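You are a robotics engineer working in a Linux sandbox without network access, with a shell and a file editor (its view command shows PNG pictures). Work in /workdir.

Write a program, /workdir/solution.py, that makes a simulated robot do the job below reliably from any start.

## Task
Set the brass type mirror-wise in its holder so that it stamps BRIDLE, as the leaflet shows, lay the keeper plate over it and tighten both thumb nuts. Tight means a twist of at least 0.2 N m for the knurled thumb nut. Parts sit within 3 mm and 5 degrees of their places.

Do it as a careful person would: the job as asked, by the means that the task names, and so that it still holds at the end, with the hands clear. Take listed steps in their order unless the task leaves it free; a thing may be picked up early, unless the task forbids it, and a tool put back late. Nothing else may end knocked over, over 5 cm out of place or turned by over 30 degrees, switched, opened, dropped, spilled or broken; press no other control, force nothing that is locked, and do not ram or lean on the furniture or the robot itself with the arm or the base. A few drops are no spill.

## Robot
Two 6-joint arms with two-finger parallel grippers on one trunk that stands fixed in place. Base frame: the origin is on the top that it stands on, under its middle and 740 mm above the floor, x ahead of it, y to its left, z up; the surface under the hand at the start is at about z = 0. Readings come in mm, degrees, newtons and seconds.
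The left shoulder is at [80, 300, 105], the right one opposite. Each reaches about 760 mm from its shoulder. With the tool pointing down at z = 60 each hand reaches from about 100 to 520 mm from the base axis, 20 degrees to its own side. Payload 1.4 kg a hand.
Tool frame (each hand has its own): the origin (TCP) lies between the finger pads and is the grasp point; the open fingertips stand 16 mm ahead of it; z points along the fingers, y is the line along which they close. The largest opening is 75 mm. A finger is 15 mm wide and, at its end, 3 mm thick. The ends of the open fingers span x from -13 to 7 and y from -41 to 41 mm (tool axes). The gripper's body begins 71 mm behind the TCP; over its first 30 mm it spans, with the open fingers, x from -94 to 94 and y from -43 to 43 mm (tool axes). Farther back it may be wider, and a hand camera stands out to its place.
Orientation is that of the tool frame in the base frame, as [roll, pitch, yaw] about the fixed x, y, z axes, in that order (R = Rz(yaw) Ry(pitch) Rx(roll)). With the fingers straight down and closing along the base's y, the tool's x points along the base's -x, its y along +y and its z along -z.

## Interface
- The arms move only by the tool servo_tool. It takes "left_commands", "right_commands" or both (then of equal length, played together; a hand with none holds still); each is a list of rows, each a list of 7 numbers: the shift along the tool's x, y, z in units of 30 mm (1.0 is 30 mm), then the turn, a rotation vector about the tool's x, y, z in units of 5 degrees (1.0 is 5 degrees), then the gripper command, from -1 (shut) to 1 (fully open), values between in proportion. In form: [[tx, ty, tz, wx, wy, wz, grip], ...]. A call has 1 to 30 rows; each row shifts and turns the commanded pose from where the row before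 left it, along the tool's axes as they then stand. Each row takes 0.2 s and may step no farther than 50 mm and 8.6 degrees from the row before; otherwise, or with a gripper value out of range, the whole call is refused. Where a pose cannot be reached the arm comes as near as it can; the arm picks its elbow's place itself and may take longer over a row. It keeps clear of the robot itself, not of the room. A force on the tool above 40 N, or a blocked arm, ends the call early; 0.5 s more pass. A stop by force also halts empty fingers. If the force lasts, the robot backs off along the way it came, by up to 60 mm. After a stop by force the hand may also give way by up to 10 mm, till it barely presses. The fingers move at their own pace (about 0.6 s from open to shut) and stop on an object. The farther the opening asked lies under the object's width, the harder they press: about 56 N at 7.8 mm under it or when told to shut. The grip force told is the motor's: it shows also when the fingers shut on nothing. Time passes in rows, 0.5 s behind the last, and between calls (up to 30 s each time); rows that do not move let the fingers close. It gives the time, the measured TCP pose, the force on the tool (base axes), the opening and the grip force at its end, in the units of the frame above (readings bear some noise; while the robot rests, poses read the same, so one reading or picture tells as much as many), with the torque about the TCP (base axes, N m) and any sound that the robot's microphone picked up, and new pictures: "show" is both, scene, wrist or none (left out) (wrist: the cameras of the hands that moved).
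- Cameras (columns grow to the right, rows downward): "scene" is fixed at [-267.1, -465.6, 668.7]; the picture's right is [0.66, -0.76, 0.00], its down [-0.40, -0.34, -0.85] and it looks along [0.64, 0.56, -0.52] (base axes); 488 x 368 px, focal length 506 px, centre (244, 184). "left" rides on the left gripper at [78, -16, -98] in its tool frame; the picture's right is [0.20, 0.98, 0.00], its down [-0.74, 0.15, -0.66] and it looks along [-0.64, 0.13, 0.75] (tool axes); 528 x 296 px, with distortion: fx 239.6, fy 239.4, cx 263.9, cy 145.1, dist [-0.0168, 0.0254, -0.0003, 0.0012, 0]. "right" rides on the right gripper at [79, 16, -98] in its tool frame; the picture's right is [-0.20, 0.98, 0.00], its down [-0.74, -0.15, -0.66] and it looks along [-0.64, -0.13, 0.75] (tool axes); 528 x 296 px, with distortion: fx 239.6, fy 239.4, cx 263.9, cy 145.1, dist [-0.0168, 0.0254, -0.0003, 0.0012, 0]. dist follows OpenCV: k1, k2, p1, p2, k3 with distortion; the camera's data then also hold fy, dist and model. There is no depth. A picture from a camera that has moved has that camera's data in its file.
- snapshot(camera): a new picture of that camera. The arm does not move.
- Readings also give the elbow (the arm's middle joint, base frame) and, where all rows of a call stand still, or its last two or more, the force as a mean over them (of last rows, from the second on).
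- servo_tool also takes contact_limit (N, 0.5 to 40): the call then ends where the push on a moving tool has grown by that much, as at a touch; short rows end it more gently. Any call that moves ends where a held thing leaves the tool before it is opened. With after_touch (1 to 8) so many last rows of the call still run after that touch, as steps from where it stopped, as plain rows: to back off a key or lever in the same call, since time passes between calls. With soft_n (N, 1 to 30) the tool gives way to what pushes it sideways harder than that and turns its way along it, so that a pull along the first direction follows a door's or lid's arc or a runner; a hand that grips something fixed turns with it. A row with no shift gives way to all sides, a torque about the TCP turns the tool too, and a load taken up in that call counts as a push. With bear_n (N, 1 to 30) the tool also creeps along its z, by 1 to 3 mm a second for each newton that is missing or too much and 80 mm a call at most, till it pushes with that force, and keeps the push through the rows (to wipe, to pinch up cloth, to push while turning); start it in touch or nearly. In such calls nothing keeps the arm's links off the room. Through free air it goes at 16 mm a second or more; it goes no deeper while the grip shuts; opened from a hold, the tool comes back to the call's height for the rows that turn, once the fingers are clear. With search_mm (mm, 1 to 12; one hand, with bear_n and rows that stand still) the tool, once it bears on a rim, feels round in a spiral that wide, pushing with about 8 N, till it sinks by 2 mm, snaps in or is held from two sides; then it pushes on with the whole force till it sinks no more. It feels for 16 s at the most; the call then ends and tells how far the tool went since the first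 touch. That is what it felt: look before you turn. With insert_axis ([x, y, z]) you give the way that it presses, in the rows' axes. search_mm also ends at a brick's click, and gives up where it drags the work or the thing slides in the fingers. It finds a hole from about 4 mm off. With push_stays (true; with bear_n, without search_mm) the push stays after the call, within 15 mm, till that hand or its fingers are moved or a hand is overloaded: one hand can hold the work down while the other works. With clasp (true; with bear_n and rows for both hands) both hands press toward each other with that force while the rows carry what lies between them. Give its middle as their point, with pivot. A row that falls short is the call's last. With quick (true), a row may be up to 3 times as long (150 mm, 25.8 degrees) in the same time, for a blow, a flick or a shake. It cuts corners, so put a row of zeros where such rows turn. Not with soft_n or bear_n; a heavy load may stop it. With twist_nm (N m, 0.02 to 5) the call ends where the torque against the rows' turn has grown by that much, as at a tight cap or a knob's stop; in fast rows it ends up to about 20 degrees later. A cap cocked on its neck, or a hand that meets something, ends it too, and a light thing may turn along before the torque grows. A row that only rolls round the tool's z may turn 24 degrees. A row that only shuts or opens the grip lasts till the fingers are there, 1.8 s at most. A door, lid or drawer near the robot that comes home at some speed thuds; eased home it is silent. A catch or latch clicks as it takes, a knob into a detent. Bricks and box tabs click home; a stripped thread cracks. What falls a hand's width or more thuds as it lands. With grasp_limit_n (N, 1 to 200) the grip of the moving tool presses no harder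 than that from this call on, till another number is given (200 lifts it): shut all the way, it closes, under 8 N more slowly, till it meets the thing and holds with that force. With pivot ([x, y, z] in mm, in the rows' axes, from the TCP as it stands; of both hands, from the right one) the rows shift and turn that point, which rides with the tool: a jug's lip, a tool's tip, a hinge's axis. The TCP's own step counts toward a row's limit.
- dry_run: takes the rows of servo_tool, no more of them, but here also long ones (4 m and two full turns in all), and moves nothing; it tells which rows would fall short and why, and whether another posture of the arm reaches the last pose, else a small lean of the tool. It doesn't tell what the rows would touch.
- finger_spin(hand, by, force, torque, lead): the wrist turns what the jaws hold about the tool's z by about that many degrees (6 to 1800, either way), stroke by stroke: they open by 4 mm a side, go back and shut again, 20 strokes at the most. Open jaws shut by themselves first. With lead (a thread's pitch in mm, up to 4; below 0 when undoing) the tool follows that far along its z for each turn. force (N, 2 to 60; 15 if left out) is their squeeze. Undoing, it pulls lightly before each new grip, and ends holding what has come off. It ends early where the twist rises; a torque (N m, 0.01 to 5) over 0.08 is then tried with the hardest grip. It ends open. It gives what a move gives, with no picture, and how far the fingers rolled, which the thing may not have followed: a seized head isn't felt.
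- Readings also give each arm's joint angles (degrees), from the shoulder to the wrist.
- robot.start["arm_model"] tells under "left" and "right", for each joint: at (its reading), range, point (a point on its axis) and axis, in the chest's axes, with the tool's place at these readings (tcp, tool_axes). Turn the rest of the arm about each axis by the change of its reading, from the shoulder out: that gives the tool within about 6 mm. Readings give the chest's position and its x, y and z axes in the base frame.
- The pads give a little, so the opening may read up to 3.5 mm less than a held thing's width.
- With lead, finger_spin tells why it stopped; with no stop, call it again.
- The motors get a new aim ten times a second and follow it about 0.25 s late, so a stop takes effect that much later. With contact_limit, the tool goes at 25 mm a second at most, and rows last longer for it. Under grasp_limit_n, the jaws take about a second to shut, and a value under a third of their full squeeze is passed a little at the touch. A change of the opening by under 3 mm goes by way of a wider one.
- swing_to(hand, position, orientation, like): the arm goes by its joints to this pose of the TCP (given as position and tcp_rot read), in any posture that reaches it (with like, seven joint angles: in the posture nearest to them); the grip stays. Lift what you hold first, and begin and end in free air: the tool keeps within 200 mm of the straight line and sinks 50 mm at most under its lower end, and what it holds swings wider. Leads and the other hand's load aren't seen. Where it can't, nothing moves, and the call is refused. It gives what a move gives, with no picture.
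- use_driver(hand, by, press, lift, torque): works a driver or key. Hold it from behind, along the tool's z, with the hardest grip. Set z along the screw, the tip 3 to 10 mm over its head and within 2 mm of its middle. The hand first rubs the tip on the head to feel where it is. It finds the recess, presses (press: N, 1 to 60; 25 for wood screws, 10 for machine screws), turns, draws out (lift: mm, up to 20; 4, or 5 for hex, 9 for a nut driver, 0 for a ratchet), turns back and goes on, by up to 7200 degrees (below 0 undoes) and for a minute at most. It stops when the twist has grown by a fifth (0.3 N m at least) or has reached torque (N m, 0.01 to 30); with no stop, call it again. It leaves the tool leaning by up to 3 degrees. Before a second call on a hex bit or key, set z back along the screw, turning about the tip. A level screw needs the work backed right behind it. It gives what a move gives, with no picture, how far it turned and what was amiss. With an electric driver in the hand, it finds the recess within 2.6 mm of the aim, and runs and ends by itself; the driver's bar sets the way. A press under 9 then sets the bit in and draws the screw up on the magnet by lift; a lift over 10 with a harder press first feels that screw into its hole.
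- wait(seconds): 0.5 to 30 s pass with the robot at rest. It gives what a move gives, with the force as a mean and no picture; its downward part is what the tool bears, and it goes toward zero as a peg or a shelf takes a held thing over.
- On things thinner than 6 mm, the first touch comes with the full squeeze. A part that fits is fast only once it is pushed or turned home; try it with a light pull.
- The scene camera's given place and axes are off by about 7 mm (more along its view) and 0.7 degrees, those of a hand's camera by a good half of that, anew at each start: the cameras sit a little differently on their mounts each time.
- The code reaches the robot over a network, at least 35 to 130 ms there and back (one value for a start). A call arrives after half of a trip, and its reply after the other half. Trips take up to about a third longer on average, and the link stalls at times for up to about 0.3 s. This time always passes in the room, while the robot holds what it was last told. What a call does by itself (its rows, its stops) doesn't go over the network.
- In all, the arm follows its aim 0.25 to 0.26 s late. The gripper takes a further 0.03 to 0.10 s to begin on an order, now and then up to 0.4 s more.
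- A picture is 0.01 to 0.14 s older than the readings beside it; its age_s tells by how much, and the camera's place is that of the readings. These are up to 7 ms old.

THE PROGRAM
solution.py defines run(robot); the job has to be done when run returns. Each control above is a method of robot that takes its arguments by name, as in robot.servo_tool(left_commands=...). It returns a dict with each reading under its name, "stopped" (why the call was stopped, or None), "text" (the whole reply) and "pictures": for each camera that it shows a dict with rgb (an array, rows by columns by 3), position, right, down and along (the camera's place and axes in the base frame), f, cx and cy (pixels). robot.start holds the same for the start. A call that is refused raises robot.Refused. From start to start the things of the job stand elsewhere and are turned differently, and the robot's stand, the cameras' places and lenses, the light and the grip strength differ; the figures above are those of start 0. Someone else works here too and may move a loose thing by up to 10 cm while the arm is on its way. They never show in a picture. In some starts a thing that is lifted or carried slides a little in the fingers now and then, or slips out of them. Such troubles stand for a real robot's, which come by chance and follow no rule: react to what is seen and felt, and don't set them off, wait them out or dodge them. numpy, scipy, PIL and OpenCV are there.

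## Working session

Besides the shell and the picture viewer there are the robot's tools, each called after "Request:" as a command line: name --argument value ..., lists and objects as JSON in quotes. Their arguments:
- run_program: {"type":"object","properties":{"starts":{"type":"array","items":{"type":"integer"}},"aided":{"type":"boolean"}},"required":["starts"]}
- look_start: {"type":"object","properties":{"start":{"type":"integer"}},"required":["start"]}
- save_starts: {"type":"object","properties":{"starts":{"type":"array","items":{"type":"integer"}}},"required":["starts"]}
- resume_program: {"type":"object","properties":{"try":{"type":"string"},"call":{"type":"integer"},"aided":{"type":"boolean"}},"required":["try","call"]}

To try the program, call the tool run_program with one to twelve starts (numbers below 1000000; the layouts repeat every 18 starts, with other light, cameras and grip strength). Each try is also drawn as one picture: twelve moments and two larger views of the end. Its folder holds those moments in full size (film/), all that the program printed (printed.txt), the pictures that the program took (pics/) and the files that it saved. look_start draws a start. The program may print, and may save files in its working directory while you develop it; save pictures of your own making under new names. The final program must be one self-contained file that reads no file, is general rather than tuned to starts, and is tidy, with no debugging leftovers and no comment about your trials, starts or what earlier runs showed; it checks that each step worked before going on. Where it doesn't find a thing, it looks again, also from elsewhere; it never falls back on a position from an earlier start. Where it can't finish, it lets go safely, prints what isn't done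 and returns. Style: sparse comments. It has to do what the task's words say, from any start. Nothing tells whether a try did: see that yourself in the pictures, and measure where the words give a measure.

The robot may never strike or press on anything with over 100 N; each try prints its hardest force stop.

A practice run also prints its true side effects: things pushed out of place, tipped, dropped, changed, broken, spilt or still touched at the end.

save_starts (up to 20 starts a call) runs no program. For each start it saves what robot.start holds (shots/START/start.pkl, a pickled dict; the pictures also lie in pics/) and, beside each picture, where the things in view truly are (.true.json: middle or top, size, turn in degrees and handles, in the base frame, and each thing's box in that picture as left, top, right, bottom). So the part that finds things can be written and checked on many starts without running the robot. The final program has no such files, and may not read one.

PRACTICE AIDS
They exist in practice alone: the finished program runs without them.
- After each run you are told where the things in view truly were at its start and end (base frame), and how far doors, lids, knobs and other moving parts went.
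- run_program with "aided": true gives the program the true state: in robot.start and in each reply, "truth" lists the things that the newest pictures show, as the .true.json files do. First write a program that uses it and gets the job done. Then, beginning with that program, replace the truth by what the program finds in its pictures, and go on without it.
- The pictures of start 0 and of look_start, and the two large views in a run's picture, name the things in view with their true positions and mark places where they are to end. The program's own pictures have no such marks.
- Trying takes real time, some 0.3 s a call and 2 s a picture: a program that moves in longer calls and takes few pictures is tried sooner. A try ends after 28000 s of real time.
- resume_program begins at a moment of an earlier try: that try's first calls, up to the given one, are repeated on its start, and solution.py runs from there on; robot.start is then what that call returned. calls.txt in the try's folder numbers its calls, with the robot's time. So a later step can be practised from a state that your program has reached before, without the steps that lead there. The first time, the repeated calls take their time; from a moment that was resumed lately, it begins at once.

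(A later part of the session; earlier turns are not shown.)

```bash
cd /workdir; cat src/g_steps.py; cat dev/wrap.py dev/x7.py dev/lib.py dev/rp.py dev/t11.py
```

```text
# ---------------------------------------------------------------- the job

STUDS, TIGHT, STROKE_OPENING = (STUD_SPACING, -STUD_SPACING), 0.4, 42


class Job(Handler):
    def on_holder(self, x, z, yaw=0):
        return self.world.get('holder').pose @ flat(x, 0, z, yaw)

    def block(self, letter):
        self.search(f'the {letter} block', lambda: self.world.sure(letter), self.stand_up)
        return self.world.get(letter)

    def block_places(self, letter):
        return [self.on_holder(SLOTS[letter], POCKET_FLOOR, yaw) for yaw in ((0, 180) if letter == 'I' else (0,))]

    def offset(self, thing, x, z):
        """Where a thing is against a place on the holder: shifts along, across and up, and its tilt."""
        T = inv(self.on_holder(x, z)) @ thing.where()
        return np.r_[T[:3, 3], np.degrees(np.arccos(min(1, abs(T[2, 2]))))]

    def at_place(self, thing, x, z, limits):
        return thing in self.world.things and not thing.hand and (np.abs(self.offset(thing, x, z)) < limits).all()

    def confirm(self, thing, x, z, limits):
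        """Makes sure by a picture that a thing is at its place; in doubt, looks again from elsewhere."""
        for looks_left in (2, 1, 0):
            if thing.seen == self.world.pictures and self.at_place(thing, x, z, limits):
                return
            if looks_left and thing in self.world.things:
                self.world.loosen(thing, ASKEW / 5)
                self.look_at(carry(thing.pose, thing.shape.points), 250 if thing.small else 350)
        raise Setback(f'{thing.title} is not at its place')

    def seat_block(self, letter):
        """The foot enters the pocket tilted, slides to the near wall and so drops in; then it closes up the row."""
        arm, place = self.fetch(lambda: self.block(letter), lambda: self.block_places(letter))
        block, slot, last = arm.held, SLOTS[letter], letter == WORD[-1]
        yaw = wrap(heading(place) - heading(self.on_holder(0, 0)))

        def aim(along, across, z, tilt):
            return self.on_holder(slot, 0) @ pose((along, across, z), rot('x', tilt) @ rot('z', yaw)) @ inv(block.pose)

        self.hover(arm, aim(-7, 3, POCKET_FLOOR, 8))
        for _ in range(3):
            arm.settle(aim(-7, 3, TYPE_TOP + 9, 8), 2.5, 2)
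            arm.lower(aim(-7, 3, POCKET_RIM + 9, 8))
            self.look(arm)
            arm.settle(aim(-7, 3, POCKET_RIM + 6, 8), 2, 1.5, 4)
            along = 10 if last else -6
            arm.aim = arm.reading
            arm.press([aim(along, 3, POCKET_RIM + 4, 8), aim(along, 2, POCKET_RIM - 6, 8), aim(along, -15, POCKET_RIM - 6, 7),
                       aim(along / 2, -10, POCKET_FLOOR - 4, 3), aim(0, 0, POCKET_FLOOR - 6, 0)], 4)
            if self.offset(block, slot, POCKET_FLOOR)[2] < 3:
                break
            arm.ease(1)
        else:
            raise Setback(f'{block.title} did not go into the pocket')
        arm.press([aim(-4 if last else 16, 0, POCKET_FLOOR - 3, 0)], 4)
        arm.ease()
        along = min(self.offset(block, slot, POCKET_FLOOR)[0], 1)
        self.release(arm, self.on_holder(slot + along, POCKET_FLOOR, yaw), resting(1, 1), 8)
        self.world.loosen(self.world.get('holder'), resting(.4, .1))
        self.look(arm)
        self.confirm(block, slot, POCKET_FLOOR, (6, 3, 3, 5))

    def work_down(self, arm, aim, seat, slack, sway):
        """Presses the held part down to its seat, circling ever wider while it catches; tells whether it got there."""
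        def height():
            return self.offset(arm.held, 0, 0)[2]

        arm.aim, reach = arm.reading, 3
        while reach < 8:
            before = height()
            arm.press([aim(0, 0, max(before - 11, seat - 6), 0)])
            if height() < seat + slack:
                return True
            if height() > before - 3:
                depth, phases = height() - 5, np.arange(0, 360, 45) + 100 * reach
                arm.press([aim(*rot('z', phase)[:2, 0] * reach, depth, sway * reach * np.sin(np.radians(2 * phase + 70 * reach)))
                           for phase in phases] + [aim(0, 0, depth, 0)], 7)
                reach += 1
        return height() < seat + slack

    def lay_plate(self):
        arm, place = self.fetch(self.find_plate, lambda: [self.on_holder(0, PLATE_SEAT, yaw) for yaw in (0, 180)])
        plate, yaw = arm.held, heading(place) - heading(self.on_holder(0, 0))

        def aim(along, across, z, spin):
            return self.on_holder(along + .3, z) @ flat(0, across, 0, yaw + spin) @ inv(plate.pose)

        self.hover(arm, aim(0, 0, PLATE_SEAT, 0))
        for _ in range(3):
            arm.settle(aim(0, 0, TYPE_TOP + 5, 0), 1.2, .6)
            self.look(arm)
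            arm.settle(aim(0, 0, TYPE_TOP + 1, 0), .7, .35)
            down = self.work_down(arm, aim, PLATE_SEAT, 2.7, .5)
            self.world.loosen(self.world.get('holder'), resting(.5, .2))
            if down:
                arm.ease()
                self.release(arm, self.on_holder(0, PLATE_SEAT, yaw), np.array([1, 1, 1, 1, .5, .6]))
                self.look(arm)
                return self.confirm(plate, 0, PLATE_SEAT, (4, 4, 3, 3))
            arm.ease(1)
            arm.move(raised(arm.tool, TYPE_TOP + 16 - self.offset(plate, 0, 0)[2]), 6)
            self.world.loosen(plate, (1, 0, 1, 0, 4, 0))
            self.look(arm)
        raise Setback('the plate did not go down over the type')

    def nut_on(self, x):
        return next((nut for nut in self.world.all('nut') if self.at_place(nut, x, NUT_SEAT + 3, (5, 5, 8, 12))), None)

    def loose_nut(self, x):
        def loose():
            return [nut for nut in self.world.sure('nut') if nut is not self.nut_on(-x)]

        self.search('a nut', loose)
        return min(loose(), key=lambda nut: (not nut.hand, norm(self.offset(nut, x, 0)[:2])))

    def set_nut(self, x):
        arm, place = self.fetch(lambda: self.loose_nut(x), lambda: [self.on_holder(x, NUT_START, yaw) for yaw in range(0, 360, 15)])
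        nut, yaw = arm.held, heading(place) - heading(self.on_holder(0, 0))

        def aim(along, across, z, spin):
            return self.on_holder(x + along, z) @ flat(0, across, 0, yaw + spin) @ inv(nut.pose)

        self.hover(arm, aim(0, 0, NUT_START, 0))
        for _ in range(3):
            arm.settle(aim(0, 0, STUD_TOP + 7, 0), 2, 1.5)
            self.look(arm)
            arm.settle(aim(0, 0, STUD_TOP + 2, 0), .9, 1)
            if self.work_down(arm, aim, NUT_START - 1, 1.8, 0) and norm(self.offset(nut, x, 0)[:2]) < 3:
                arm.ease()
                self.release(arm, self.on_holder(x, NUT_START), resting(1, .1), 16)
                self.look(arm)
                return self.confirm(nut, x, NUT_START, (3, 3, 3, 6))
            arm.ease(1)
            arm.move(raised(arm.tool, 10), 6)
        raise Setback('the nut did not go onto its stud')

    def plan_stroke(self, x):
        """The arm, the grasp and the run of headings that turn a nut on this stud farthest in one go."""
        skip, options = [self.nut_on(x), self.world.get('plate'), self.world.get('holder')], []
        for lean, arm in itertools.product(LEANS, self.arms):
            if options and max(options)[0] > 160:
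                break
            grasp = Grasp(0, lean, 26, 4.5)
            free = [arm.can_work(self.on_holder(x, NUT_SEAT, -yaw) @ grasp.pose, STROKE_OPENING, None, skip, 2, 6) for yaw in range(0, 360, 8)]
            for start in np.flatnonzero(np.array(free) & ~np.roll(free, 1)):
                length = np.argmin(np.roll(free, -start))
                options.append((8 * length - abs(lean), len(options), arm, grasp, -8 * (start + np.arange(length))))
        if not options or len(max(options)[4]) < 4:
            raise Setback('no hand has room to turn the nut')
        return max(options)[2:]

    @staticmethod
    def stroke(arm, aim, first, last):
        """Turns the gripped nut, slowly where the twist rises. Gives the heading reached and whether the nut is tight."""
        def reached():
            return first - (heading(aim(first)) - heading(arm.tool) + 30) % 360 + 30

        idle, yaw, alarm = arm.moment[2], first, .2
        while yaw > last + 4:
            stopped = arm.press([aim(each) for each in np.linspace(yaw, last, 2 + int(yaw - last) // 8)[1:]], 12, twist_nm=alarm)
            yaw, alarm = reached() if stopped else last, alarm + .05
            for step in range(14):
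                twist = arm.moment[2] - idle
                if norm(arm.error(aim(yaw))[:2]) > 7 or abs(arm.opening - 26) > 3:
                    raise Setback('the fingers slid off the nut')
                if twist > TIGHT:
                    return yaw, True
                if yaw < last - 1 or not stopped or step > 3 and twist < .12:
                    break
                yaw -= 3
                arm.press([aim(yaw)], 12, rest=1)
        return yaw, False

    def tighten(self, x):
        nut = self.nut_on(x)
        arm, grasp, yaws = self.plan_stroke(x)
        first, last = yaws[[0, -1]]

        def aim(yaw):
            return flat(*nut.pose[:3, 3], heading(self.on_holder(0, 0)) + yaw) @ grasp.pose

        self.use(arm).rise()
        arm.set_opening(STROKE_OPENING, 0)
        self.hover(arm, aim(first))
        arm.settle(arm.above(aim(first), None), 2.5, 2)
        if not arm.lower(raised(aim(first), 4)):
            raise Setback('something was in the way of the nut')
        for _ in range(2 + 2800 // (first - last)):
            self.look(arm)
            if nut is not self.nut_on(x):
                raise Setback('the nut left its stud')
            arm.settle(aim(first), 1.5, 2)
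            arm.aim = arm.reading
            arm.set_opening(0, 4)
            if abs(arm.opening - 26) > 2.5:
                raise Setback('the nut was not caught on its stud')
            yaw, tight = self.stroke(arm, aim, first, last)
            nut.pose = raised(nut.pose, -min(PITCH * (first - yaw) / 360, self.offset(nut, x, NUT_SEAT)[2]))
            arm.set_opening(STROKE_OPENING)
            self.world.loosen(self.world.get('holder'), resting(.3, .1))
            if tight:
                arm.rise()
                self.world.loosen(nut, (0, 0, 3, 0, 0, 0))
                self.look(arm)
                return self.confirm(nut, x, NUT_SEAT, (3, 3, 3, 6))
            if arm.press([aim(each) for each in np.linspace(yaw, first, 2 + int(first - yaw) // 8)[1:]], 12):
                raise Setback('the hand met something beside the nut')
        raise Setback('the nut does not get tight')

    def fasten(self, x):
        if not self.nut_on(x):
            self.set_nut(x)
        self.tighten(x)

    def clear_hands(self):
        for arm in self.arms:
            if not arm.held and arm.grip < -.99 and arm.opening > 5:
                arm.set_opening(STROKE_OPENING)
            arm.rise()
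            if arm.held:
                self.put_down(arm)

    def insist(self, step, *arguments):
        """After a setback the hands are emptied and the holder is looked over, and the step begins anew."""
        for attempt in range(8):
            try:
                if attempt:
                    self.clear_hands()
                    if self.world.get('holder'):
                        self.look_at(carry(self.on_holder(0, 0), HOLDER.points), 330)
                return step(*arguments)
            except Setback as setback:
                last = setback
                print(f'Setback: {setback}.')
        raise last

    def steps(self):
        yield 'finding the parts', self.survey
        for letter in WORD:
            yield f'setting the {letter}', self.seat_block, letter
        yield 'laying the keeper plate', self.lay_plate
        for x, name in zip(STUDS, ('right', 'left')):
            yield f'tightening the {name} nut', self.fasten, x

    def withdraw(self):
        for action in (self.clear_hands, *(arm.park for arm in self.arms)):
            try:
                action()
            except Setback as setback:
                print(f'While withdrawing: {setback}.')


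def run(robot):
    job = Job(robot)
    steps = list(job.steps())
    try:
        while steps:
            job.insist(*steps[0][1:])
            steps.pop(0)
    except Setback as setback:
        print(f'Gave up, as {setback}. Not done: {", ".join(step[0] for step in steps)}.')
    else:
        print(f'The type is set to stamp {WORD}, the keeper plate is on and both nuts are tight.')
    job.withdraw()
# ---- development wrapper
import pickle, time, sys, os, traceback
np.set_printoptions(precision=2, suppress=True, linewidth=200)
def tname(t):
    n = t['name']
    return n.split()[2].upper() if 'letter' in n else 'nut' if 'nut' in n else 'plate' if 'plate' in n else 'holder' if 'holder' in n else 'leaflet' if 'leaflet' in n else None
LIMIT = 3600
class Recorder:
    def __init__(s, robot):
        s.robot, s.start, s.Refused, s.n, s.truth = robot, robot.start, robot.Refused, 0, {}
        s.f = open('log.pkl', 'wb'); s.keep('start', {}, robot.start); s.t0 = time.time(); s.inside = 0
    def keep(s, name, kw, r):
        pickle.dump((name, kw, dict(r, real=time.time())), s.f); s.f.flush()
        if r.get('pictures'): s.fresh = r.get('truth') or []
    def __getattr__(s, name):
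        def call(**kw):
            if time.time() - s.t0 > LIMIT: raise SystemError('dev time limit')
            t = time.time(); r = getattr(s.robot, name)(**kw); s.inside += time.time() - t; s.n += 1; s.keep(name, kw, r)
            if r.get('stopped'): print(f'   [{s.n}] stopped:', r['stopped'])
            extra = [k for k in r if not k.startswith(('left_', 'right_', 'chest', 'left joints', 'right joints')) and k not in ('stopped', 'text', 'pictures', 'truth', 'time_s')]
            if extra: print(f'   [{s.n}] extra:', {k: r[k] for k in extra})
            return r
        return call
def truth_errors(world, truth, arm):
    out = []
    for th in world.things:
        if th.misses: out.append(th.name + '!' * th.misses)
        if th.seen != world.pictures: continue
        c = [t for t in truth if tname(t) == th.name or th.name == 'block' and 'letter' in t['name']]; W = th.where()
        if th.name == 'leaflet' or not c: out.append(f'{th.name}@{W[0,3]:.0f},{W[1,3]:.0f},{heading(W):.0f}'); continue
        P = carry(W, th.shape.centre)
        t = min(c, key=lambda t: norm(np.array(t['centre'][:2]) - P[:2])); d = P - t['centre']
        a = 0 if th.name == 'nut' else wrap(heading(W) - t['yaw'])
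        if th.name in 'IH' or not th.small: a = wrap(2 * a) / 2
        out.append(f"{th.name}{'*' if th.hand else ''} {d[0]:.1f},{d[1]:.1f},{d[2]:.1f},{a:.0f}")
    return ' | '.join(out) + (' hints ' + ' '.join(f'{k[0]}{s[0]:.0f},{s[1]:.0f}' for k, s in world.hints) if world.hints else '')
REC = None
_init = Sighting.__init__
def _logged(self, world, arm, picture):
    pickle.dump((REC.n, dump_world(world), arm.name, picture, REC.fresh), REC.g); REC.g.flush()
    t = time.time(); _init(self, world, arm, picture)
    print(f'  [{REC.n}] pic {world.pictures} {arm.name[0]} {time.time() - t:.1f}s', truth_errors(world, REC.fresh, arm))
Sighting.__init__ = _logged
SHAPES = dict(BLOCKS, holder=HOLDER, plate=PLATE, nut=NUT, leaflet=LEAFLET, rests=RESTS, block=PLAIN_BLOCK)
def dump_world(w):
    plain = lambda o, drop: {k: v for k, v in vars(o).items() if k not in drop}
    return pickle.dumps(dict(world=plain(w, ('arms', 'things')),
        arms=[dict(plain(a, ('robot', 'world', 'lens', 'model', 'held', 'reply')), lens=vars(a.lens), model=(a.side, a.model.drawn_mount, a.model.errors)) for a in w.arms],
        things=[dict(plain(t, ('shape', 'hand')), hand=t.hand and w.arms.index(t.hand)) for t in w.things]))
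def load_world(data, robot=None):
    d = pickle.loads(data); w = World(); vars(w).update(d['world'])
    for a in d['arms']:
        arm = Arm.__new__(Arm); vars(arm).update(a, robot=robot, world=w, held=None); arm.lens = Lens.__new__(Lens); vars(arm.lens).update(a['lens']); arm.model = Calibration(*a['model']); w.arms.append(arm)
    for t in d['things']:
        th = Thing(t['name'], SHAPES[t['name']], t['pose'], t['slot']); vars(th).update(t); th.hand = None if t['hand'] is None else w.arms[t['hand']]
        if th.hand: th.hand.held = th
        w.things.append(th)
    return w
def checkpoint(job, label=''):
    state = {k: v for k, v in vars(job).items() if k not in ('world', 'arms', 'left', 'right')}
    pickle.dump((dump_world(job.world), state), open(f'cp{REC.n}.pkl', 'wb')); print(f'== checkpoint {REC.n} {label}')
def restore(path, robot):
    data, state = pickle.load(open(path, 'rb')); job = Job.__new__(Job); vars(job).update(state)
    job.world = load_world(data, robot); job.arms = job.world.arms
    for a in job.arms:
        a.read(robot.start)
        if not hasattr(a, 'aim'): a.aim = a.reading
    return job
def begin(robot):
    global REC
    REC = Recorder(robot); REC.g = open('sight.pkl', 'wb'); REC.fresh = robot.start.get('truth') or []
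    return REC
def finish():
    print(f'calls {REC.n} real {time.time() - REC.t0:.0f}s of which robot {REC.inside:.0f}s')

VERBOSE = True
_move = Arm.move
def _lmove(self, T, stride=20.0, **o):
    e0 = self.error(T); r = _move(self, T, stride, **o)
    if VERBOSE: print(f'    [{REC.n}] move', e0, '->', self.error(T), 'F', self.force, o or '')
    return r
Arm.move = _lmove
def traced(cls, name, show=lambda *a, **k: ''):
    f = getattr(cls, name)
    def g(self, *a, **k):
        print(f'[{REC.n}] {name}', show(*a, **k)); t = time.time() - REC.inside; r = f(self, *a, **k); t = time.time() - REC.inside - t
        if t > 3: print(f'   ({name} computed {t:.0f}s)')
        return r
    setattr(cls, name, g)
traced(Handler, 'pick', lambda t, a, g: f'{t.name} {a.name} at {t.pose[:2,3]} grasp {turn_of(g.pose @ pose(R=DOWN)).round()} cost {g.cost}')
traced(Handler, 'set_aside', lambda a, w: f'{w[:2,3]} {heading(w):.0f}')
traced(Handler, 'choose_grasp')
def held_state(arm):
    th, h = arm.held, arm.world.get('holder')
    if not th: return ''
    T = inv(h.pose) @ th.where()
    return f'{th.name} {T[:3, 3]} rot {np.r_[turn_of(T @ flat(0, 0, 0, -heading(T)))[:2], heading(T)]}'
_press = Arm.press
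def _lpress(self, targets, *a, **o):
    r = _press(self, targets, *a, **o)
    if VERBOSE: print(f'    [{REC.n}] press ->', held_state(self), 'F', self.force, 'M', self.moment, o or '')
    return r
Arm.press = _lpress
traced(Handler, 'stand_up')

def tr(kind):
    return [(t['centre'], t['yaw'], t['tilt']) for t in REC.fresh if tname(t) == kind]
traced(Job, 'plan_stroke')

def records(path):
    out = []
    with open(path, 'rb') as f:
        while True:
            try: out.append(pickle.load(f))
            except Exception: return out
def restore_at(run, n, robot, cp):
    """The job as it was at the picture taken in call n."""
    job = restore(f'/workdir/runs/{run}/{cp}.pkl', robot)
    rec = next(r for r in records(f'/workdir/runs/{run}/sight.pkl') if r[0] == n)
    job.world = load_world(rec[1], robot); job.arms = job.world.arms
    for a in job.arms: a.read(robot.start)
    return job
LIMIT = 3900
import json
def layout_of(robot):
    best = None
    for s in range(18):
        mine = [t for t in robot.start.get('truth') or [] if tname(t)]
        ref = [t for c in ('scene', 'left', 'right') for t in json.load(open(f'/workdir/shots/{s}/pics/000_{c}.true.json'))['things'] if tname(t)]
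        d = sum(min([norm(np.array(t['centre']) - u['centre']) for u in ref if u['name'] == t['name']] + [50]) for t in mine)
        if best is None or d < best[0]: best = d, s
    return best[1]
_insist = Job.insist
def _linsist(self, step, *a):
    print(f'==== [{REC.n}] {step.__name__} {a} t={time.time() - REC.t0:.0f}')
    r = _insist(self, step, *a); checkpoint(self, f'{step.__name__} {a}')
    print('     true', [(tname(t), t['centre'], t['yaw'], t['tilt']) for t in REC.fresh if tname(t) and tname(t) != 'leaflet' and self.world.get('holder') and norm(np.array(t['centre'][:2]) - self.world.get('holder').pose[:2, 3]) < 125])
    return r
Job.insist = _linsist
_stroke = Job.stroke
def _lstroke(arm, aim, first, last):
    r = _stroke(arm, aim, first, last); print(f'   stroke {first}..{last} ->', r, 'M', arm.moment[2], 'open', arm.opening, 'err', arm.error(aim(r[0]))); return r
Job.stroke = staticmethod(_lstroke)
_call = Arm.call
def _lcall(self, **kw):
    try: return _call(self, **kw)
    finally:
        for l in self.reply['text'].split('\n'):
            if 'sound' in l or 'hear' in l: print(f'   [{REC.n}]', l)
Arm.call = _lcall
def drop(job, locate, places, along, across, rng):
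    arm, place = job.fetch(locate, places); thing = arm.held
    where = shifted(place, (job.on_holder(along, 0) @ flat(0, across, 0, 0))[:3, 3] * (1, 1, 0) - place[:3, 3] * (1, 1, 0)) @ flat(0, 0, 0, rng.uniform(-12, 12) * (2 if thing.small else 1))
    way = rot('z', rng.uniform(90, 270))[:, 0]; speed = rng.uniform(3, 25)
    job.hover(arm, shifted(where, way * speed * 2.5) @ inv(thing.pose))
    step = arm.reading[:3, :3].T @ (-way * speed) / 30
    grip = (arm.width + 8) / 37.5 - 1
    arm.held = None; thing.pose, thing.hand = where, None; job.world.lose(thing); spot = job.world.hints[0][1]
    arm.grip = grip
    arm.call(**{arm.name + '_commands': [[*map(float, step), 0, 0, 0, -1. if i < 2 else float(grip)] for i in range(5)]}); arm.aim = arm.reading
    print(f'#### [{REC.n}] dropped {thing.name} at {spot} speed {speed:.0f}')
    for i in range(3):
        job.look_at(spot + (grid((-22, 22), (-22, 22), (-5, 30)) if thing.small else grid((-50, 0, 50), (-110, 0, 110), (25,))), 260 if thing.small else 350)
        print('      true', thing.name, tr(thing.name), tr('holder'))
        t = min(tr(thing.name), key=lambda t: norm(np.array(t[0]) - spot), default=None)
        if t: spot = np.r_[t[0][:2], BOARD + 10]
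def drops(robot, s):
    global TRAVEL_HEIGHT
    rng = np.random.default_rng(s); job = Job(robot); job.survey()
    if s == 11:
        job.insist(job.lay_plate)
        for along in (80, -60):
            job.insist(drop, job, lambda: min([n for n in (job.search('nut', lambda: [n for n in job.world.sure('nut') if abs(job.offset(n, 0, 0)[1]) > 70]), job.world.sure('nut'))[1]], key=lambda n: -abs(job.offset(n, 0, 0)[1])),
                 lambda: [job.on_holder(along, NUT_START, yaw) for yaw in range(0, 360, 15)], along, rng.uniform(-20, 20), rng)
        return
    for letter in 'BR': job.insist(job.seat_block, letter)
    for letter, along in zip('IDLE', (-95, -30, 95, 35)):
        job.insist(drop, job, lambda: job.block(letter), lambda: [job.on_holder(along, 60)], along + rng.uniform(-8, 8), rng.uniform(-28, 28), rng)
_run = run
def run(robot):
    robot = begin(robot); s = layout_of(robot); print('layout', s, os.getcwd())
    try:
        if s in (3, 12, 16, 11): drops(robot, s)
        else: _run(robot)
    except Exception: traceback.print_exc(file=sys.stdout)
    finish()
import os; os.environ['OMP_NUM_THREADS'] = os.environ['OPENBLAS_NUM_THREADS'] = '1'
import sys, pickle, json, time, types; sys.path.insert(0, '/workdir/dev')
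import build
from mont import montage
open('/tmp/sol.py', 'w').write(build.text()); sys.path.insert(0, '/tmp')
import sol
from sol import *
np.set_printoptions(precision=2, suppress=True, linewidth=200)
def tname(t):
    n = t['name']
    return n.split()[2].upper() if 'letter' in n else 'nut' if 'nut' in n else 'plate' if 'plate' in n else 'holder' if 'holder' in n else 'leaflet' if 'leaflet' in n else None
def truth_of(s):
    th = {}
    for c in ('scene', 'left', 'right'):
        for t in json.load(open(f'/workdir/shots/{s % 18}/pics/000_{c}.true.json'))['things']: th[(t['name'], tuple(t['centre']))] = t
    return list(th.values())
def errors(world, truth):
    out = []
    for th in world.things:
        c = [t for t in truth if tname(t) == th.name]; W = th.where()
        if th.name == 'leaflet': out.append(f'leaf {W[0,3]:.0f},{W[1,3]:.0f},{heading(W):.0f}'); continue
        if not c: out.append(f'{th.name}? {W[:3,3].round(0)}'); continue
        t = min(c, key=lambda t: norm(np.array(t['centre'][:2]) - W[:2, 3])); d = W[:2, 3] - t['centre'][:2]
        a = 0 if th.name == 'nut' else wrap(heading(W) - t['yaw'])
        if th.name in 'IH' or not th.small: a = wrap(2 * a) / 2
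        out.append(f"{th.name}{'!' * th.misses} {d[0]:.1f},{d[1]:.1f},{a:.0f}")
    return ' | '.join(out)
def overlay(S, rgb, k=2):
    im = cv2.resize(rgb[..., ::-1], None, fx=k, fy=k, interpolation=cv2.INTER_CUBIC)
    cs = cv2.findContours(cv2.resize(S.view.mask, None, fx=k, fy=k), cv2.RETR_LIST, cv2.CHAIN_APPROX_NONE)[0]; cv2.drawContours(im, cs, -1, (255, 0, 255), 1)
    labels = []
    for th in S.world.things:
        if th.hand not in (None, S.arm): continue
        M = S.relative(th); uv, n, _ = Fit(S.view, th.shape, M, np.eye(6), S.blockers(th)).edges(M)
        c = (0, 255, 0) if th.seen == S.world.pictures else (0, 0, 255)
        for p in (uv + .5) * k - .5: cv2.circle(im, tuple(np.round(p * 16).astype(int)), 8, c, -1, cv2.LINE_AA, 4)
        if len(uv): labels.append((th.name, uv.mean(0) * k, c))
    for kind, spot in S.world.hints:
        p = carry(inv(S.arm.camera), spot)
        if p[2] > 30: cv2.circle(im, tuple((S.view.project(p) * k).astype(int)), 14, (255, 255, 0), 1)
    im = np.ascontiguousarray(im[::-1, ::-1])
    for n, p, c in labels: cv2.putText(im, n, (int(im.shape[1] - p[0] + 15), int(im.shape[0] - p[1] - 15)), 0, .5, c, 1)
    return im
"""rp.py run cols scale pics... : re-runs the sightings from their saved states and draws them"""
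from lib import *
exec(open('/workdir/dev/wrap.py').read().replace('Sighting.__init__ = _logged', ''), vars(sol))
def records(path):
    out = []
    with open(path, 'rb') as f:
        while True:
            try: out.append(pickle.load(f))
            except Exception: return out
def redo(rec):
    n, data, name, pic, truth = rec; w = sol.load_world(data); arm = next(a for a in w.arms if a.name == name)
    return Sighting(w, arm, pic)
def rundir(r):
    import glob; return glob.glob(f'/workdir/runs/*{r}')[-1] if not os.path.isdir(r) else r
if __name__ == '__main__':
    R = records(rundir(sys.argv[1]) + '/sight.pkl'); ims = []; k = float(sys.argv[3])
    first = pickle.loads(R[0][1])['world']['pictures']
    ids = [i for a in sys.argv[4:] for i in (range(int(a.split('-')[0]), int(a.split('-')[-1]) + 1))] or range(first + 1, first + len(R) + 1)
    for i in ids:
        rec = R[i - 1 - first]; S = redo(rec); im = overlay(S, rec[3]['rgb'], k) if k > 0 else np.ascontiguousarray(cv2.resize(rec[3]['rgb'], None, fx=-k, fy=-k, interpolation=cv2.INTER_CUBIC)[::-1, ::-1, ::-1])
        cv2.putText(im, f'{i} [{rec[0]}]', (4, 14), 0, .5, (0, 255, 255), 1); ims.append(im)
        print(i, sol.truth_errors(S.world, rec[4], S.arm)[:230])
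    montage(ims, '/tmp/m.png', int(sys.argv[2]))
from lib import *
def log(r):
    out=[]
    with open(f'/workdir/runs/{r}/log.pkl','rb') as f:
        while True:
            try: out.append(pickle.load(f))
            except Exception: return out
def rd(r,n):
    a,b,c=r[n+'_tcp_rot']; return pose(r[n+'_position'], rot('z',c)@rot('y',b)@rot('x',a))
def jac(q,side):
    T=forward(q,side); J=np.zeros((6,6))
    for j in range(6):
        U=forward(q+1e-3*np.eye(6)[j],side); J[:3,j]=(U[:3,3]-T[:3,3])/np.radians(1e-3)/1000; J[3:,j]=turn_of(U@inv(T))/1e-3
    return J
if __name__=='__main__':
  for run in sys.argv[1:]:
    L=log(run); n='left'; aim=rd(L[0][2],n); X=[];Y=[];Q=[]
    for name,kw,r in L[1:]:
        rows=kw.get(n+'_commands')
        if not rows: continue
        for row in rows: aim=aim@twist(np.array(row[:6])*(30,30,30,5,5,5))
        T=rd(r,n); q=inverse(T,1); qc=inverse(aim,1)
        if qc is None: continue
        tau=jac(q,1).T@np.r_[r[n+'_contact_force'],r[n+'_moment']]
        X.append(np.radians(qc-q));Y.append(tau);Q.append(q)
        if len(X)%6==0: print(len(X), 'aim-read', aim[:3,3]-T[:3,3], turn_of(aim@inv(T)), 'dq', qc-q, 'tau', tau)
    X,Y,Q=map(np.array,(X,Y,Q))
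    near=np.abs(np.diff(Q,axis=0)).max(1)<8
    dX,dY=np.diff(X,axis=0)[near],np.diff(Y,axis=0)[near]
    print(run,'K',[(round(float(-(dX[:,j]@dY[:,j])/(dX[:,j]@dX[:,j])),1), round(float(np.corrcoef(dX[:,j],dY[:,j])[0,1]),2)) for j in range(6)], 'std dq', np.degrees(dX.std(0)))
```

```bash
cd /workdir; ls runs | tail -30; grep -n "====\|Setback\|checkpoint" runs/017_start2/printed.txt | cut -c1-150 | head -60
```

```text
010_start0
011_start0
011_start2
012_start2
013_start0
013_start11
013_start5
014_start0
014_start1
014_start11
014_start5
015_start1
015_start12
015_start13
015_start16
015_start3
015_start7
016_start12
017_start0
017_start1
017_start11
017_start12
017_start13
017_start16
017_start2
017_start3
017_start4
017_start5
017_start7
017_start9
4:==== [0] survey () t=4
13:== checkpoint 20 survey ()
15:==== [20] seat_block ('B',) t=68
50:== checkpoint 61 seat_block ('B',)
52:==== [61] seat_block ('R',) t=173
68:== checkpoint 79 seat_block ('R',)
70:==== [79] seat_block ('I',) t=222
103:== checkpoint 119 seat_block ('I',)
105:==== [119] seat_block ('D',) t=310
116:Setback: the D block slipped out of the hand.
136:== checkpoint 154 seat_block ('D',)
138:==== [154] seat_block ('L',) t=376
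163:Setback: the L block did not go into the pocket.
194:Setback: the L block did not go into the pocket.
218:== checkpoint 248 seat_block ('L',)
220:==== [248] seat_block ('E',) t=580
249:Setback: the E block did not go into the pocket.
275:== checkpoint 311 seat_block ('E',)
277:==== [311] lay_plate () t=748
302:== checkpoint 338 lay_plate ()
304:==== [338] fasten (100.0,) t=795
408:== checkpoint 459 fasten (100.0,)
410:==== [459] fasten (-100.0,) t=1254
428:Setback: the nut was not caught.
507:== checkpoint 569 fasten (-100.0,)
```

```bash
cd /workdir; for s in 0 1 2 4 5 7 9 13; do echo "--- $s"; grep "press ->" runs/017_start$s/printed.txt | grep -v "nut\|plate\|press ->  F" | cut -c1-140 | head -24; done
```

```text
--- 0
    [33] press -> B [48.4   0.85 10.29] rot [0.49 0.7  0.22] F [-3.4  2.6 -0.1] M [0.02 0.01 0.02] 
    [34] press -> B [51.09 -0.44 10.66] rot [-0.54  2.69  0.57] F [-0.6  4.   0.1] M [ 0.01 -0.01 -0.09] 
    [53] press -> R [28.26  0.12  9.46] rot [0.88 0.71 0.26] F [-2.5  2.1  0.8] M [-0.04 -0.04  0.02] 
    [54] press -> R [29.18 -0.79  9.82] rot [-0.16  2.76  1.49] F [-0.9  4.6  1.7] M [-0.07 -0.07  0.05] 
--- 1
    [46] press -> B [48.84 -0.22  9.29] rot [ 0.74  0.66 -0.04] F [-1.7 -0.6 -1.1] M [ 0.    0.02 -0.07] 
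    [47] press -> B [53.14  0.4  10.41] rot [0.74 2.2  0.63] F [ 0.7  3.1 -1.8] M [ 0.    0.   -0.04] 
    [85] press -> R [30.5   0.89  9.91] rot [0.66 0.16 0.38] F [-1.6  1.3  0.3] M [ 0.02 -0.01 -0.04] 
    [86] press -> R [33.47 -0.28 10.62] rot [-0.25  1.6   0.63] F [-2.5  4.6  1.3] M [ 0.   -0.02 -0.03] 
    [122] press -> I [ 4.21 -0.88 14.15] rot [0.71 1.25 0.33] F [-3.2  2.   2.4] M [-0.09 -0.1   0.  ] 
    [129] press -> I [ 3.68 -0.17 14.36] rot [0.86 1.65 0.5 ] F [-3.   2.4  3. ] M [-0.03 -0.13  0.  ] 
    [136] press -> I [ 4.14 -0.15 14.96] rot [0.59 1.42 0.51] F [-5.1  3.1  3. ] M [-0.07 -0.13 -0.03] 
    [175] press -> I [ 1.21 -0.78 15.18] rot [1.02 1.9  0.46] F [-3.4  2.6  2.8] M [-0.06 -0.09 -0.04] 
    [182] press -> I [ 2.8  -0.35 17.08] rot [1.16 1.8  0.72] F [-2.7  2.2  3.8] M [-0.09 -0.11  0.02] 
    [189] press -> I [ 3.39 -0.51 17.74] rot [ 1.23  1.71 -0.02] F [-3.4  2.4  2.4] M [-0.07 -0.11 -0.03] 
    [215] press -> I [ 4.97 -1.38 13.77] rot [0.56 1.37 0.32] F [-3.9  2.4  2.5] M [-0.08 -0.1  -0.02] 
    [221] press -> I [ 3.86 -0.55 15.26] rot [1.35 1.84 0.33] F [-3.3  2.9  2.1] M [-0.06 -0.1  -0.03] 
    [227] press -> I [ 3.69 -0.71 15.36] rot [ 1.04  1.75 -0.07] F [-2.7  2.1  3.6] M [-0.08 -0.07 -0.02] 
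    [255] press -> I [10.23 -0.22  9.43] rot [   0.67    0.13 -179.85] F [-2.2  1.9  1.2] M [-0.03  0.01 -0.01] 
    [256] press -> I [12.55 -1.05  9.65] rot [  -0.34    1.67 -179.39] F [-2.4  3.4  1. ] M [-0.06  0.02 -0.09] 
    [273] press -> D [-9.34  0.07  9.13] rot [ 0.68  0.51 -0.21] F [-2.4  1.5  1.6] M [0.02 0.01 0.  ] 
    [274] press -> D [-7.89  0.14  9.74] rot [-0.03  1.85  0.32] F [-2.3  4.9  2.8] M [-0.07 -0.07 -0.03] 
    [309] press -> L [-32.28  -0.03   9.85] rot [0.99 0.41 0.27] F [-1.9  0.1  1.6] M [ 0.01  0.04 -0.03] 
    [310] press -> L [-27.53  -0.89   9.65] rot [0.17 1.55 0.52] F [-1.6  3.8  1.2] M [-0.07  0.02 -0.03] 
    [332] press -> E [-50.51   0.62   9.24] rot [ 0.47 -0.05  0.17] F [-2.3  0.1  1. ] M [-0.03  0.04 -0.02] 
    [333] press -> E [-53.     0.34   9.2 ] rot [ 0.27 -0.12 -0.03] F [-2.1  0.1 -1.5] M [-0.02  0.    0.01] 
--- 2
    [56] press -> B [51.05  0.77  9.15] rot [0.75 0.02 0.01] F [-4.3  2.4 -3.2] M [ 0.02 -0.03  0.  ] 
    [57] press -> B [54.65 -0.55  9.57] rot [-0.25  1.94 -0.1 ] F [-5.1  5.2 -3.8] M [ 0.01  0.   -0.09] 
    [74] press -> R [31.54 -0.47  8.97] rot [ 0.26 -0.18  0.07] F [-1.9  1.   0.4] M [0.06 0.   0.01] 
    [75] press -> R [34.18 -0.73 10.33] rot [-0.4   1.73  0.5 ] F [2.6 3.6 1.6] M [-0.01  0.05 -0.12] 
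    [114] press -> I [12.01  0.05  9.69] rot [   0.7    -0.01 -179.94] F [-3.9  2.8  1.5] M [ 0.05  0.06 -0.04] 
    [115] press -> I [13.75 -0.4  10.09] rot [  -0.27    1.51 -179.54] F [-1.5  3.9  0.2] M [-0.05 -0.02 -0.05] 
    [149] press -> D [-9.65  0.55  9.08] rot [ 0.8  -0.29  0.27] F [-1.4  1.   0.3] M [-0.02  0.05  0.03] 
    [150] press -> D [-7.33 -0.41  9.35] rot [-0.39  1.72  0.43] F [-1.7  4.6 -0.7] M [-0.09 -0.01 -0.05] 
    [170] press -> L [-34.16   0.08  17.02] rot [1.2  0.8  0.34] F [-3.2  2.3 -1.1] M [-0.03 -0.09 -0.02] 
    [176] press -> L [-34.92  -0.46  14.67] rot [1.18 0.95 0.31] F [-2.2  1.6  1.6] M [-0.04 -0.05 -0.02] 
    [181] press -> L [-34.24   0.08  16.49] rot [1.45 1.32 0.32] F [-2.2  1.5  0.3] M [-0.04 -0.08 -0.01] 
    [208] press -> L [-35.62  -0.32  15.57] rot [1.05 1.41 0.19] F [-3.3  1.7  1.4] M [-0.06 -0.1  -0.02] 
    [213] press -> L [-34.85  -0.36  15.13] rot [1.14 1.19 0.4 ] F [-4.   3.1  0.2] M [-0.01 -0.07 -0.02] 
    [218] press -> L [-33.73  -0.36  16.05] rot [1.15 0.89 0.29] F [-4.1  3.5 -0.3] M [-0.01 -0.06  0.02] 
    [243] press -> L [-29.19   0.19   8.79] rot [ 0.24 -0.32  0.24] F [-2.2  2.1  0.8] M [ 0.05 -0.01 -0.02] 
    [244] press -> L [-26.61  -0.38   8.95] rot [-0.46  1.02  1.36] F [-2.9  4.5 -0.3] M [ 0.   -0.01 -0.08] 
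    [263] press -> E [-49.62  -0.24  17.71] rot [ 0.39 -1.15  0.52] F [-2.9  1.6  2.8] M [-0.06  0.03 -0.02] 
    [272] press -> E [-50.05   0.28  17.68] rot [ 0.83 -0.92  0.42] F [-2.4  2.6  5. ] M [-0.03  0.01 -0.04] 
    [279] press -> E [-49.55   0.06  17.67] rot [ 0.67 -0.66  0.4 ] F [-5.6  3.4  5. ] M [-0.05 -0.07 -0.05] 
    [306] press -> E [-50.07   0.38   9.35] rot [ 0.58 -0.24  0.43] F [-2.3  0.3  1.3] M [0.04 0.02 0.01] 
    [307] press -> E [-51.51   1.09   9.44] rot [ 0.61 -0.49  0.21] F [-1.8 -0.7 -0.3] M [0.03 0.05 0.02] 
--- 4
    [54] press -> B [47.17  0.19  9.8 ] rot [0.66 0.8  0.51] F [-2.4  1.5  0. ] M [-0.03 -0.02  0.03] 
    [55] press -> B [52.65 -1.71 10.04] rot [-0.72  2.14  0.65] F [-1.   3.9 -1.3] M [-0.02  0.01 -0.07] 
    [121] press -> R [32.29 -0.19  9.97] rot [ 0.45 -0.33  0.41] F [-3.   1.8  1. ] M [ 0.08  0.03 -0.04] 
    [122] press -> R [33.47 -0.78 10.37] rot [0.18 1.24 1.04] F [-1.1  6.1  2.1] M [ 0.02  0.08 -0.1 ] 
    [140] press -> I [10.85  0.71 10.03] rot [0.35 0.   0.21] F [-0.9 -0.3  1.4] M [ 0.02  0.05 -0.02] 
    [141] press -> I [13.43 -0.4  10.13] rot [0.04 1.8  0.96] F [-0.8  5.1  2.4] M [-0.03  0.08 -0.09] 
    [160] press -> D [-15.64  -0.46  16.14] rot [1.09 1.41 0.06] F [-3.3  2.5  3. ] M [-0.03 -0.09  0.  ] 
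    [165] press -> D [-14.4   -0.24  16.27] rot [1.66 1.2  0.15] F [-2.7 -0.3  3.9] M [-0.03 -0.06 -0.01] 
    [171] press -> D [-15.54  -0.81  14.94] rot [0.91 1.89 0.02] F [-4.3  3.1  2.5] M [-0.07 -0.13  0.03] 
--- 5
    [40] press -> B [47.35  1.24 13.79] rot [1.12 0.87 0.32] F [-2.3 -2.1 -2. ] M [-0.01 -0.03 -0.03] 
    [47] press -> B [45.89  1.77  9.51] rot [ 1.08  0.73 -0.11] F [-3.6 -2.1 -1.5] M [ 0.05 -0.03 -0.03] 
    [48] press -> B [53.42  2.21 10.45] rot [0.87 1.91 0.22] F [0.6 3.  0.2] M [ 0.01  0.05 -0.01] 
    [70] press -> R [32.04  0.38 10.58] rot [ 0.41 -0.3   0.11] F [-2.1  1.9  2. ] M [0.13 0.06 0.01] 
    [71] press -> R [33.69 -0.1  10.83] rot [-0.28  0.91  0.5 ] F [-2.6  6.4  1.7] M [-0.01  0.03 -0.15] 
    [181] press -> I [11.76 -0.1   9.23] rot [   0.65    0.08 -179.7 ] F [-0.8  0.2  1.8] M [0.01 0.05 0.  ] 
    [182] press -> I [13.31 -0.19 10.34] rot [  -0.02    1.48 -179.29] F [-1.8  6.1 -1.1] M [-0.07 -0.05 -0.11] 
    [204] press -> D [-8.59  0.8   6.76] rot [ 0.93 -0.3  -0.12] F [-1.7  1.1  1.4] M [0.04 0.01 0.01] 
    [205] press -> D [-6.1   0.15  7.09] rot [0.06 1.29 0.65] F [-2.   3.5 -0.7] M [ 0.01 -0.08  0.02] 
    [274] press -> L [-29.09   0.54  11.05] rot [ 0.39 -0.18 -0.01] F [-3.6  2.   0.5] M [ 0.05 -0.04  0.03] 
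    [275] press -> L [-26.27  -0.17  11.52] rot [0.09 1.04 0.3 ] F [-2.1  4.8  1.7] M [-0.09 -0.04 -0.09] 
    [294] press -> E [-49.18   0.61  10.32] rot [ 0.66 -0.41 -0.21] F [-1.5  1.3  1.1] M [ 0.    0.   -0.01] 
    [295] press -> E [-51.36   1.04  10.44] rot [ 0.55 -0.53 -0.32] F [-1.9  1.5  0.2] M [0.   0.   0.02] 
--- 7
    [37] press -> B [51.05  0.28  9.49] rot [0.77 0.18 0.09] F [-1.6  0.7 -0.6] M [ 0.03 -0.01  0.03] 
    [38] press -> B [53.2  -1.36  9.9 ] rot [-0.41  2.53  0.61] F [-1.3  3.4  1. ] M [-0.02 -0.01 -0.11] 
    [73] press -> R [31.65  0.3  10.  ] rot [ 0.59 -0.46 -0.07] F [-2.9  1.4  0.5] M [0.03 0.   0.03] 
    [74] press -> R [33.9  -0.59 10.19] rot [-0.49  1.26  0.42] F [-2.9  5.9  0.7] M [ 0.01  0.   -0.09] 
    [99] press -> I [9.13 0.91 9.34] rot [   0.53    0.21 -179.79] F [-3.3  1.3 -0.2] M [ 0.06 -0.01  0.02] 
    [100] press -> I [11.69 -1.09  9.69] rot [  -0.64    1.77 -178.89] F [-2.8  3.9  0.2] M [-0.06 -0.04  0.04] 
    [117] press -> D [-10.37   1.16   9.62] rot [0.72 0.44 0.02] F [-2.9  1.8  0.6] M [0.03 0.04 0.  ] 
    [118] press -> D [-7.16  0.02 10.16] rot [-0.15  1.88  0.44] F [-1.2  4.5 -0.9] M [-0.11 -0.01 -0.01] 
    [158] press -> L [-31.36   0.77   9.75] rot [ 1.06  0.49 -0.14] F [-3.6  2.2  0. ] M [0. 0. 0.] 
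    [159] press -> L [-28.02  -0.5    9.74] rot [-0.31  1.92  0.5 ] F [-3.8  5.1 -0.9] M [-0.11 -0.07 -0.02] 
    [178] press -> E [-51.01   0.22   8.85] rot [0.56 0.88 0.09] F [-1.9  1.4 -0.1] M [ 0.   -0.03 -0.02] 
    [179] press -> E [-53.39   1.14   9.18] rot [ 0.58  0.76 -0.01] F [-1.4 -0.4 -2.3] M [ 0.03 -0.04  0.01] 
--- 9
    [37] press -> B [48.65  1.46  9.5 ] rot [ 1.07  0.54 -0.01] F [-2.1 -1.9 -1.1] M [ 0.   -0.05 -0.05] 
    [38] press -> B [50.95  1.89 10.54] rot [1.1  2.83 0.53] F [ 0.3  3.3 -1.1] M [0.04 0.   0.  ] 
--- 13
    [63] press -> B [51.49  0.5   9.89] rot [ 1.22 -0.58  0.28] F [-1.5  1.  -1.2] M [ 0.02 -0.03  0.06] 
    [64] press -> B [55.06 -0.56 10.21] rot [-0.22  1.21  0.05] F [-1.8  2.8 -1.9] M [ 0.03 -0.01  0.03] 
    [82] press -> R [32.8  -0.43  9.79] rot [ 0.49 -0.78  0.08] F [-4.1  1.5  1.1] M [ 0.05 -0.04 -0.01] 
    [83] press -> R [34.28 -0.85 10.31] rot [-0.22  0.68  0.53] F [-3.2  6.9  1.5] M [ 0.    0.01 -0.1 ] 
    [122] press -> I [12.52  0.06 11.84] rot [  0.3   -1.   179.98] F [-1.2  1.   2.4] M [ 0.05 -0.01  0.02] 
    [123] press -> I [14.77 -0.85 11.99] rot [  -0.37    0.67 -179.44] F [-3.3  6.4  1.2] M [-0.01 -0.02 -0.1 ] 
    [157] press -> D [-7.7   0.79 12.89] rot [ 1.05 -0.72  0.03] F [-3.4  1.6  1.6] M [0.03 0.06 0.01] 
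    [158] press -> D [-5.98  0.18 13.45] rot [0.28 1.23 0.46] F [-3.4  4.7  1. ] M [-0.04 -0.06  0.  ] 
    [195] press -> L [-29.93   0.82   9.26] rot [0.46 0.12 0.21] F [-2.8  0.6  0. ] M [-0.01  0.02  0.02] 
    [196] press -> L [-26.5   -0.17   9.86] rot [-0.23  1.66  0.71] F [-1.   3.1 -0.2] M [-0.08 -0.06 -0.06] 
```

```bash
cd /workdir; for s in 1 2 4; do echo "--- $s"; grep "press ->\|pick \|Setback\|set_aside" runs/017_start$s/printed.txt | grep -v "nut\|plate\|press ->  F" | cut -c1-100 | awk '{k=$2; if (k=="press" && last=="press") {n++; next}; last=k; print}' ; done
```

```text
--- 1
[28] pick B right at [ 438.12 -188.39] grasp [ 47.  -0. 174.] cost 30
    [46] press -> B [48.84 -0.22  9.29] rot [ 0.74  0.66 -0.04] F [-1.7 -0.6 -1.1] M [ 0.    0.02 -0
[51] pick R left at [514.33 452.93] grasp [ 31.  -0. 177.] cost 20
[64] set_aside [370. 335.] 90
[71] pick R left at [369.9  334.76] grasp [  0.   0. 180.] cost 0
    [85] press -> R [30.5   0.89  9.91] rot [0.66 0.16 0.38] F [-1.6  1.3  0.3] M [ 0.02 -0.01 -0.04
[90] pick I right at [ 469.36 -102.59] grasp [ 0.  0. 90.] cost 5
[98] set_aside [220.  10.] 0
[106] pick I left at [218.45  10.13] grasp [0. 0. 0.] cost 0
    [122] press -> I [ 4.21 -0.88 14.15] rot [0.71 1.25 0.33] F [-3.2  2.   2.4] M [-0.09 -0.1   0. 
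Setback: the I block did not go into the pocket.
[138] set_aside [245.  35.] 0
[148] pick I left at [243.92  34.17] grasp [0. 0. 0.] cost 0
Setback: the I block slipped out of the hand.
[160] pick I left at [236.89  39.87] grasp [0. 0. 0.] cost 0
    [175] press -> I [ 1.21 -0.78 15.18] rot [1.02 1.9  0.46] F [-3.4  2.6  2.8] M [-0.06 -0.09 -0.0
Setback: the I block did not go into the pocket.
[191] set_aside [245.  35.] 0
[201] pick I left at [244.5   33.43] grasp [0. 0. 0.] cost 0
    [215] press -> I [ 4.97 -1.38 13.77] rot [0.56 1.37 0.32] F [-3.9  2.4  2.5] M [-0.08 -0.1  -0.0
Setback: the I block did not go into the pocket.
[229] set_aside [245.  35.] 0
[238] pick I left at [244.61  35.11] grasp [0. 0. 0.] cost 0
    [255] press -> I [10.23 -0.22  9.43] rot [   0.67    0.13 -179.85] F [-2.2  1.9  1.2] M [-0.03  
[260] pick D left at [212.35 401.95] grasp [  0.   0. 180.] cost 0
    [273] press -> D [-9.34  0.07  9.13] rot [ 0.68  0.51 -0.21] F [-2.4  1.5  1.6] M [0.02 0.01 0. 
[278] pick L right at [ 341.16 -139.1 ] grasp [  0.   0. 180.] cost 0
[286] set_aside [220. -15.] 150
[294] pick L left at [221.91 -14.01] grasp [  0.   0. 180.] cost 0
    [309] press -> L [-32.28  -0.03   9.85] rot [0.99 0.41 0.27] F [-1.9  0.1  1.6] M [ 0.01  0.04 -
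[315] pick E left at [497.42 260.92] grasp [  0.   0. 180.] cost 0
    [332] press -> E [-50.51   0.62   9.24] rot [ 0.47 -0.05  0.17] F [-2.3  0.1  1. ] M [-0.03  0.0
--- 2
[20] pick B right at [ 429.17 -110.86] grasp [0. 0. 0.] cost 0
[32] set_aside [270. -15.] 120
[40] pick B left at [270.53 -14.59] grasp [ 8. -8. 90.] cost 15
    [56] press -> B [51.05  0.77  9.15] rot [0.75 0.02 0.01] F [-4.3  2.4 -3.2] M [ 0.02 -0.03  0.  
[61] pick R left at [312.29 344.96] grasp [-16.   0. 179.] cost 10
    [74] press -> R [31.54 -0.47  8.97] rot [ 0.26 -0.18  0.07] F [-1.9  1.   0.4] M [0.06 0.   0.01
[81] pick I right at [ 445.89 -175.07] grasp [0. 0. 0.] cost 0
[90] set_aside [270. -15.] 30
[98] pick I left at [270.33 -14.63] grasp [ 0. 10.  0.] cost 10
    [114] press -> I [12.01  0.05  9.69] rot [   0.7    -0.01 -179.94] F [-3.9  2.8  1.5] M [ 0.05  
[119] pick D left at [501.25 460.62] grasp [  0.   0. 180.] cost 0
Setback: the D block slipped out of the hand.
[135] pick D left at [501.21 393.19] grasp [  0.   0. 180.] cost 0
    [149] press -> D [-9.65  0.55  9.08] rot [ 0.8  -0.29  0.27] F [-1.4  1.   0.3] M [-0.02  0.05  
[154] pick L left at [275.88  50.86] grasp [0. 0. 0.] cost 0
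    [170] press -> L [-34.16   0.08  17.02] rot [1.2  0.8  0.34] F [-3.2  2.3 -1.1] M [-0.03 -0.09 -
Setback: the L block did not go into the pocket.
[183] set_aside [395. 285.] 0
[193] pick L left at [395.57 284.53] grasp [0. 0. 0.] cost 0
    [208] press -> L [-35.62  -0.32  15.57] rot [1.05 1.41 0.19] F [-3.3  1.7  1.4] M [-0.06 -0.1  -
Setback: the L block did not go into the pocket.
[220] set_aside [395. 285.] 0
[229] pick L left at [395.03 284.98] grasp [  0. -40.   0.] cost 40
    [243] press -> L [-29.19   0.19   8.79] rot [ 0.24 -0.32  0.24] F [-2.2  2.1  0.8] M [ 0.05 -0.0
[248] pick E left at [543.46  33.91] grasp [  0. -40.   0.] cost 40
    [263] press -> E [-49.62  -0.24  17.71] rot [ 0.39 -1.15  0.52] F [-2.9  1.6  2.8] M [-0.06  0.0
Setback: the E block did not go into the pocket.
[282] set_aside [395. 285.] 0
[292] pick E left at [397.55 286.15] grasp [  0. -40.   0.] cost 40
    [306] press -> E [-50.07   0.38   9.35] rot [ 0.58 -0.24  0.43] F [-2.3  0.3  1.3] M [0.04 0.02 
--- 4
[21] pick B right at [ 433.44 -150.02] grasp [0. 0. 0.] cost 0
[28] set_aside [245.  10.] 0
[36] pick B left at [244.45  10.96] grasp [0. 0. 0.] cost 0
    [54] press -> B [47.17  0.19  9.8 ] rot [0.66 0.8  0.51] F [-2.4  1.5  0. ] M [-0.03 -0.02  0.03
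[59] pick R left at [484.13 175.06] grasp [ 16.  -0. 179.] cost 10
[68] set_aside [370. 310.] 90
[76] pick R left at [369.54 309.89] grasp [-31.   0. 177.] cost 20
Setback: the R block slipped out of the hand.
[89] pick R left at [367.2  218.51] grasp [ 62.  -0. 169.] cost 40
[98] set_aside [345. 335.] -90
[106] pick R left at [344.67 335.85] grasp [-31.   0. 177.] cost 20
    [121] press -> R [32.29 -0.19  9.97] rot [ 0.45 -0.33  0.41] F [-3.   1.8  1. ] M [ 0.08  0.03 -
[126] pick I left at [173.92  15.78] grasp [-16.   0. 179.] cost 10
    [140] press -> I [10.85  0.71 10.03] rot [0.35 0.   0.21] F [-0.9 -0.3  1.4] M [ 0.02  0.05 -0.0
[145] pick D left at [370.65 441.73] grasp [0. 0. 0.] cost 0
    [160] press -> D [-15.64  -0.46  16.14] rot [1.09 1.41 0.06] F [-3.3  2.5  3. ] M [-0.03 -0.09  
Setback: the D block did not go into the pocket.
[173] set_aside [370. 310.] 0
Setback: the D block slipped out of the hand.
Setback: no hand can take the block that lies on its side.
Setback: no hand can take the block that lies on its side.
Setback: no hand can take the block that lies on its side.
Setback: no hand can take the block that lies on its side.
Setback: no hand can take the block that lies on its side.
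Setback: no hand can take the block that lies on its side.
```

```bash
cd /workdir; sed -n '/\[108\]/,/\[140\]/p' runs/017_start1/printed.txt | cut -c1-220 | head -40; grep -n "pick I" runs/017_start1/printed.txt
```

```text
79:[90] pick I right at [ 469.36 -102.59] grasp [ 0.  0. 90.] cost 5
92:[106] pick I left at [218.45  10.13] grasp [0. 0. 0.] cost 0
127:[148] pick I left at [243.92  34.17] grasp [0. 0. 0.] cost 0
136:[160] pick I left at [236.89  39.87] grasp [0. 0. 0.] cost 0
171:[201] pick I left at [244.5   33.43] grasp [0. 0. 0.] cost 0
202:[238] pick I left at [244.61  35.11] grasp [0. 0. 0.] cost 0
```

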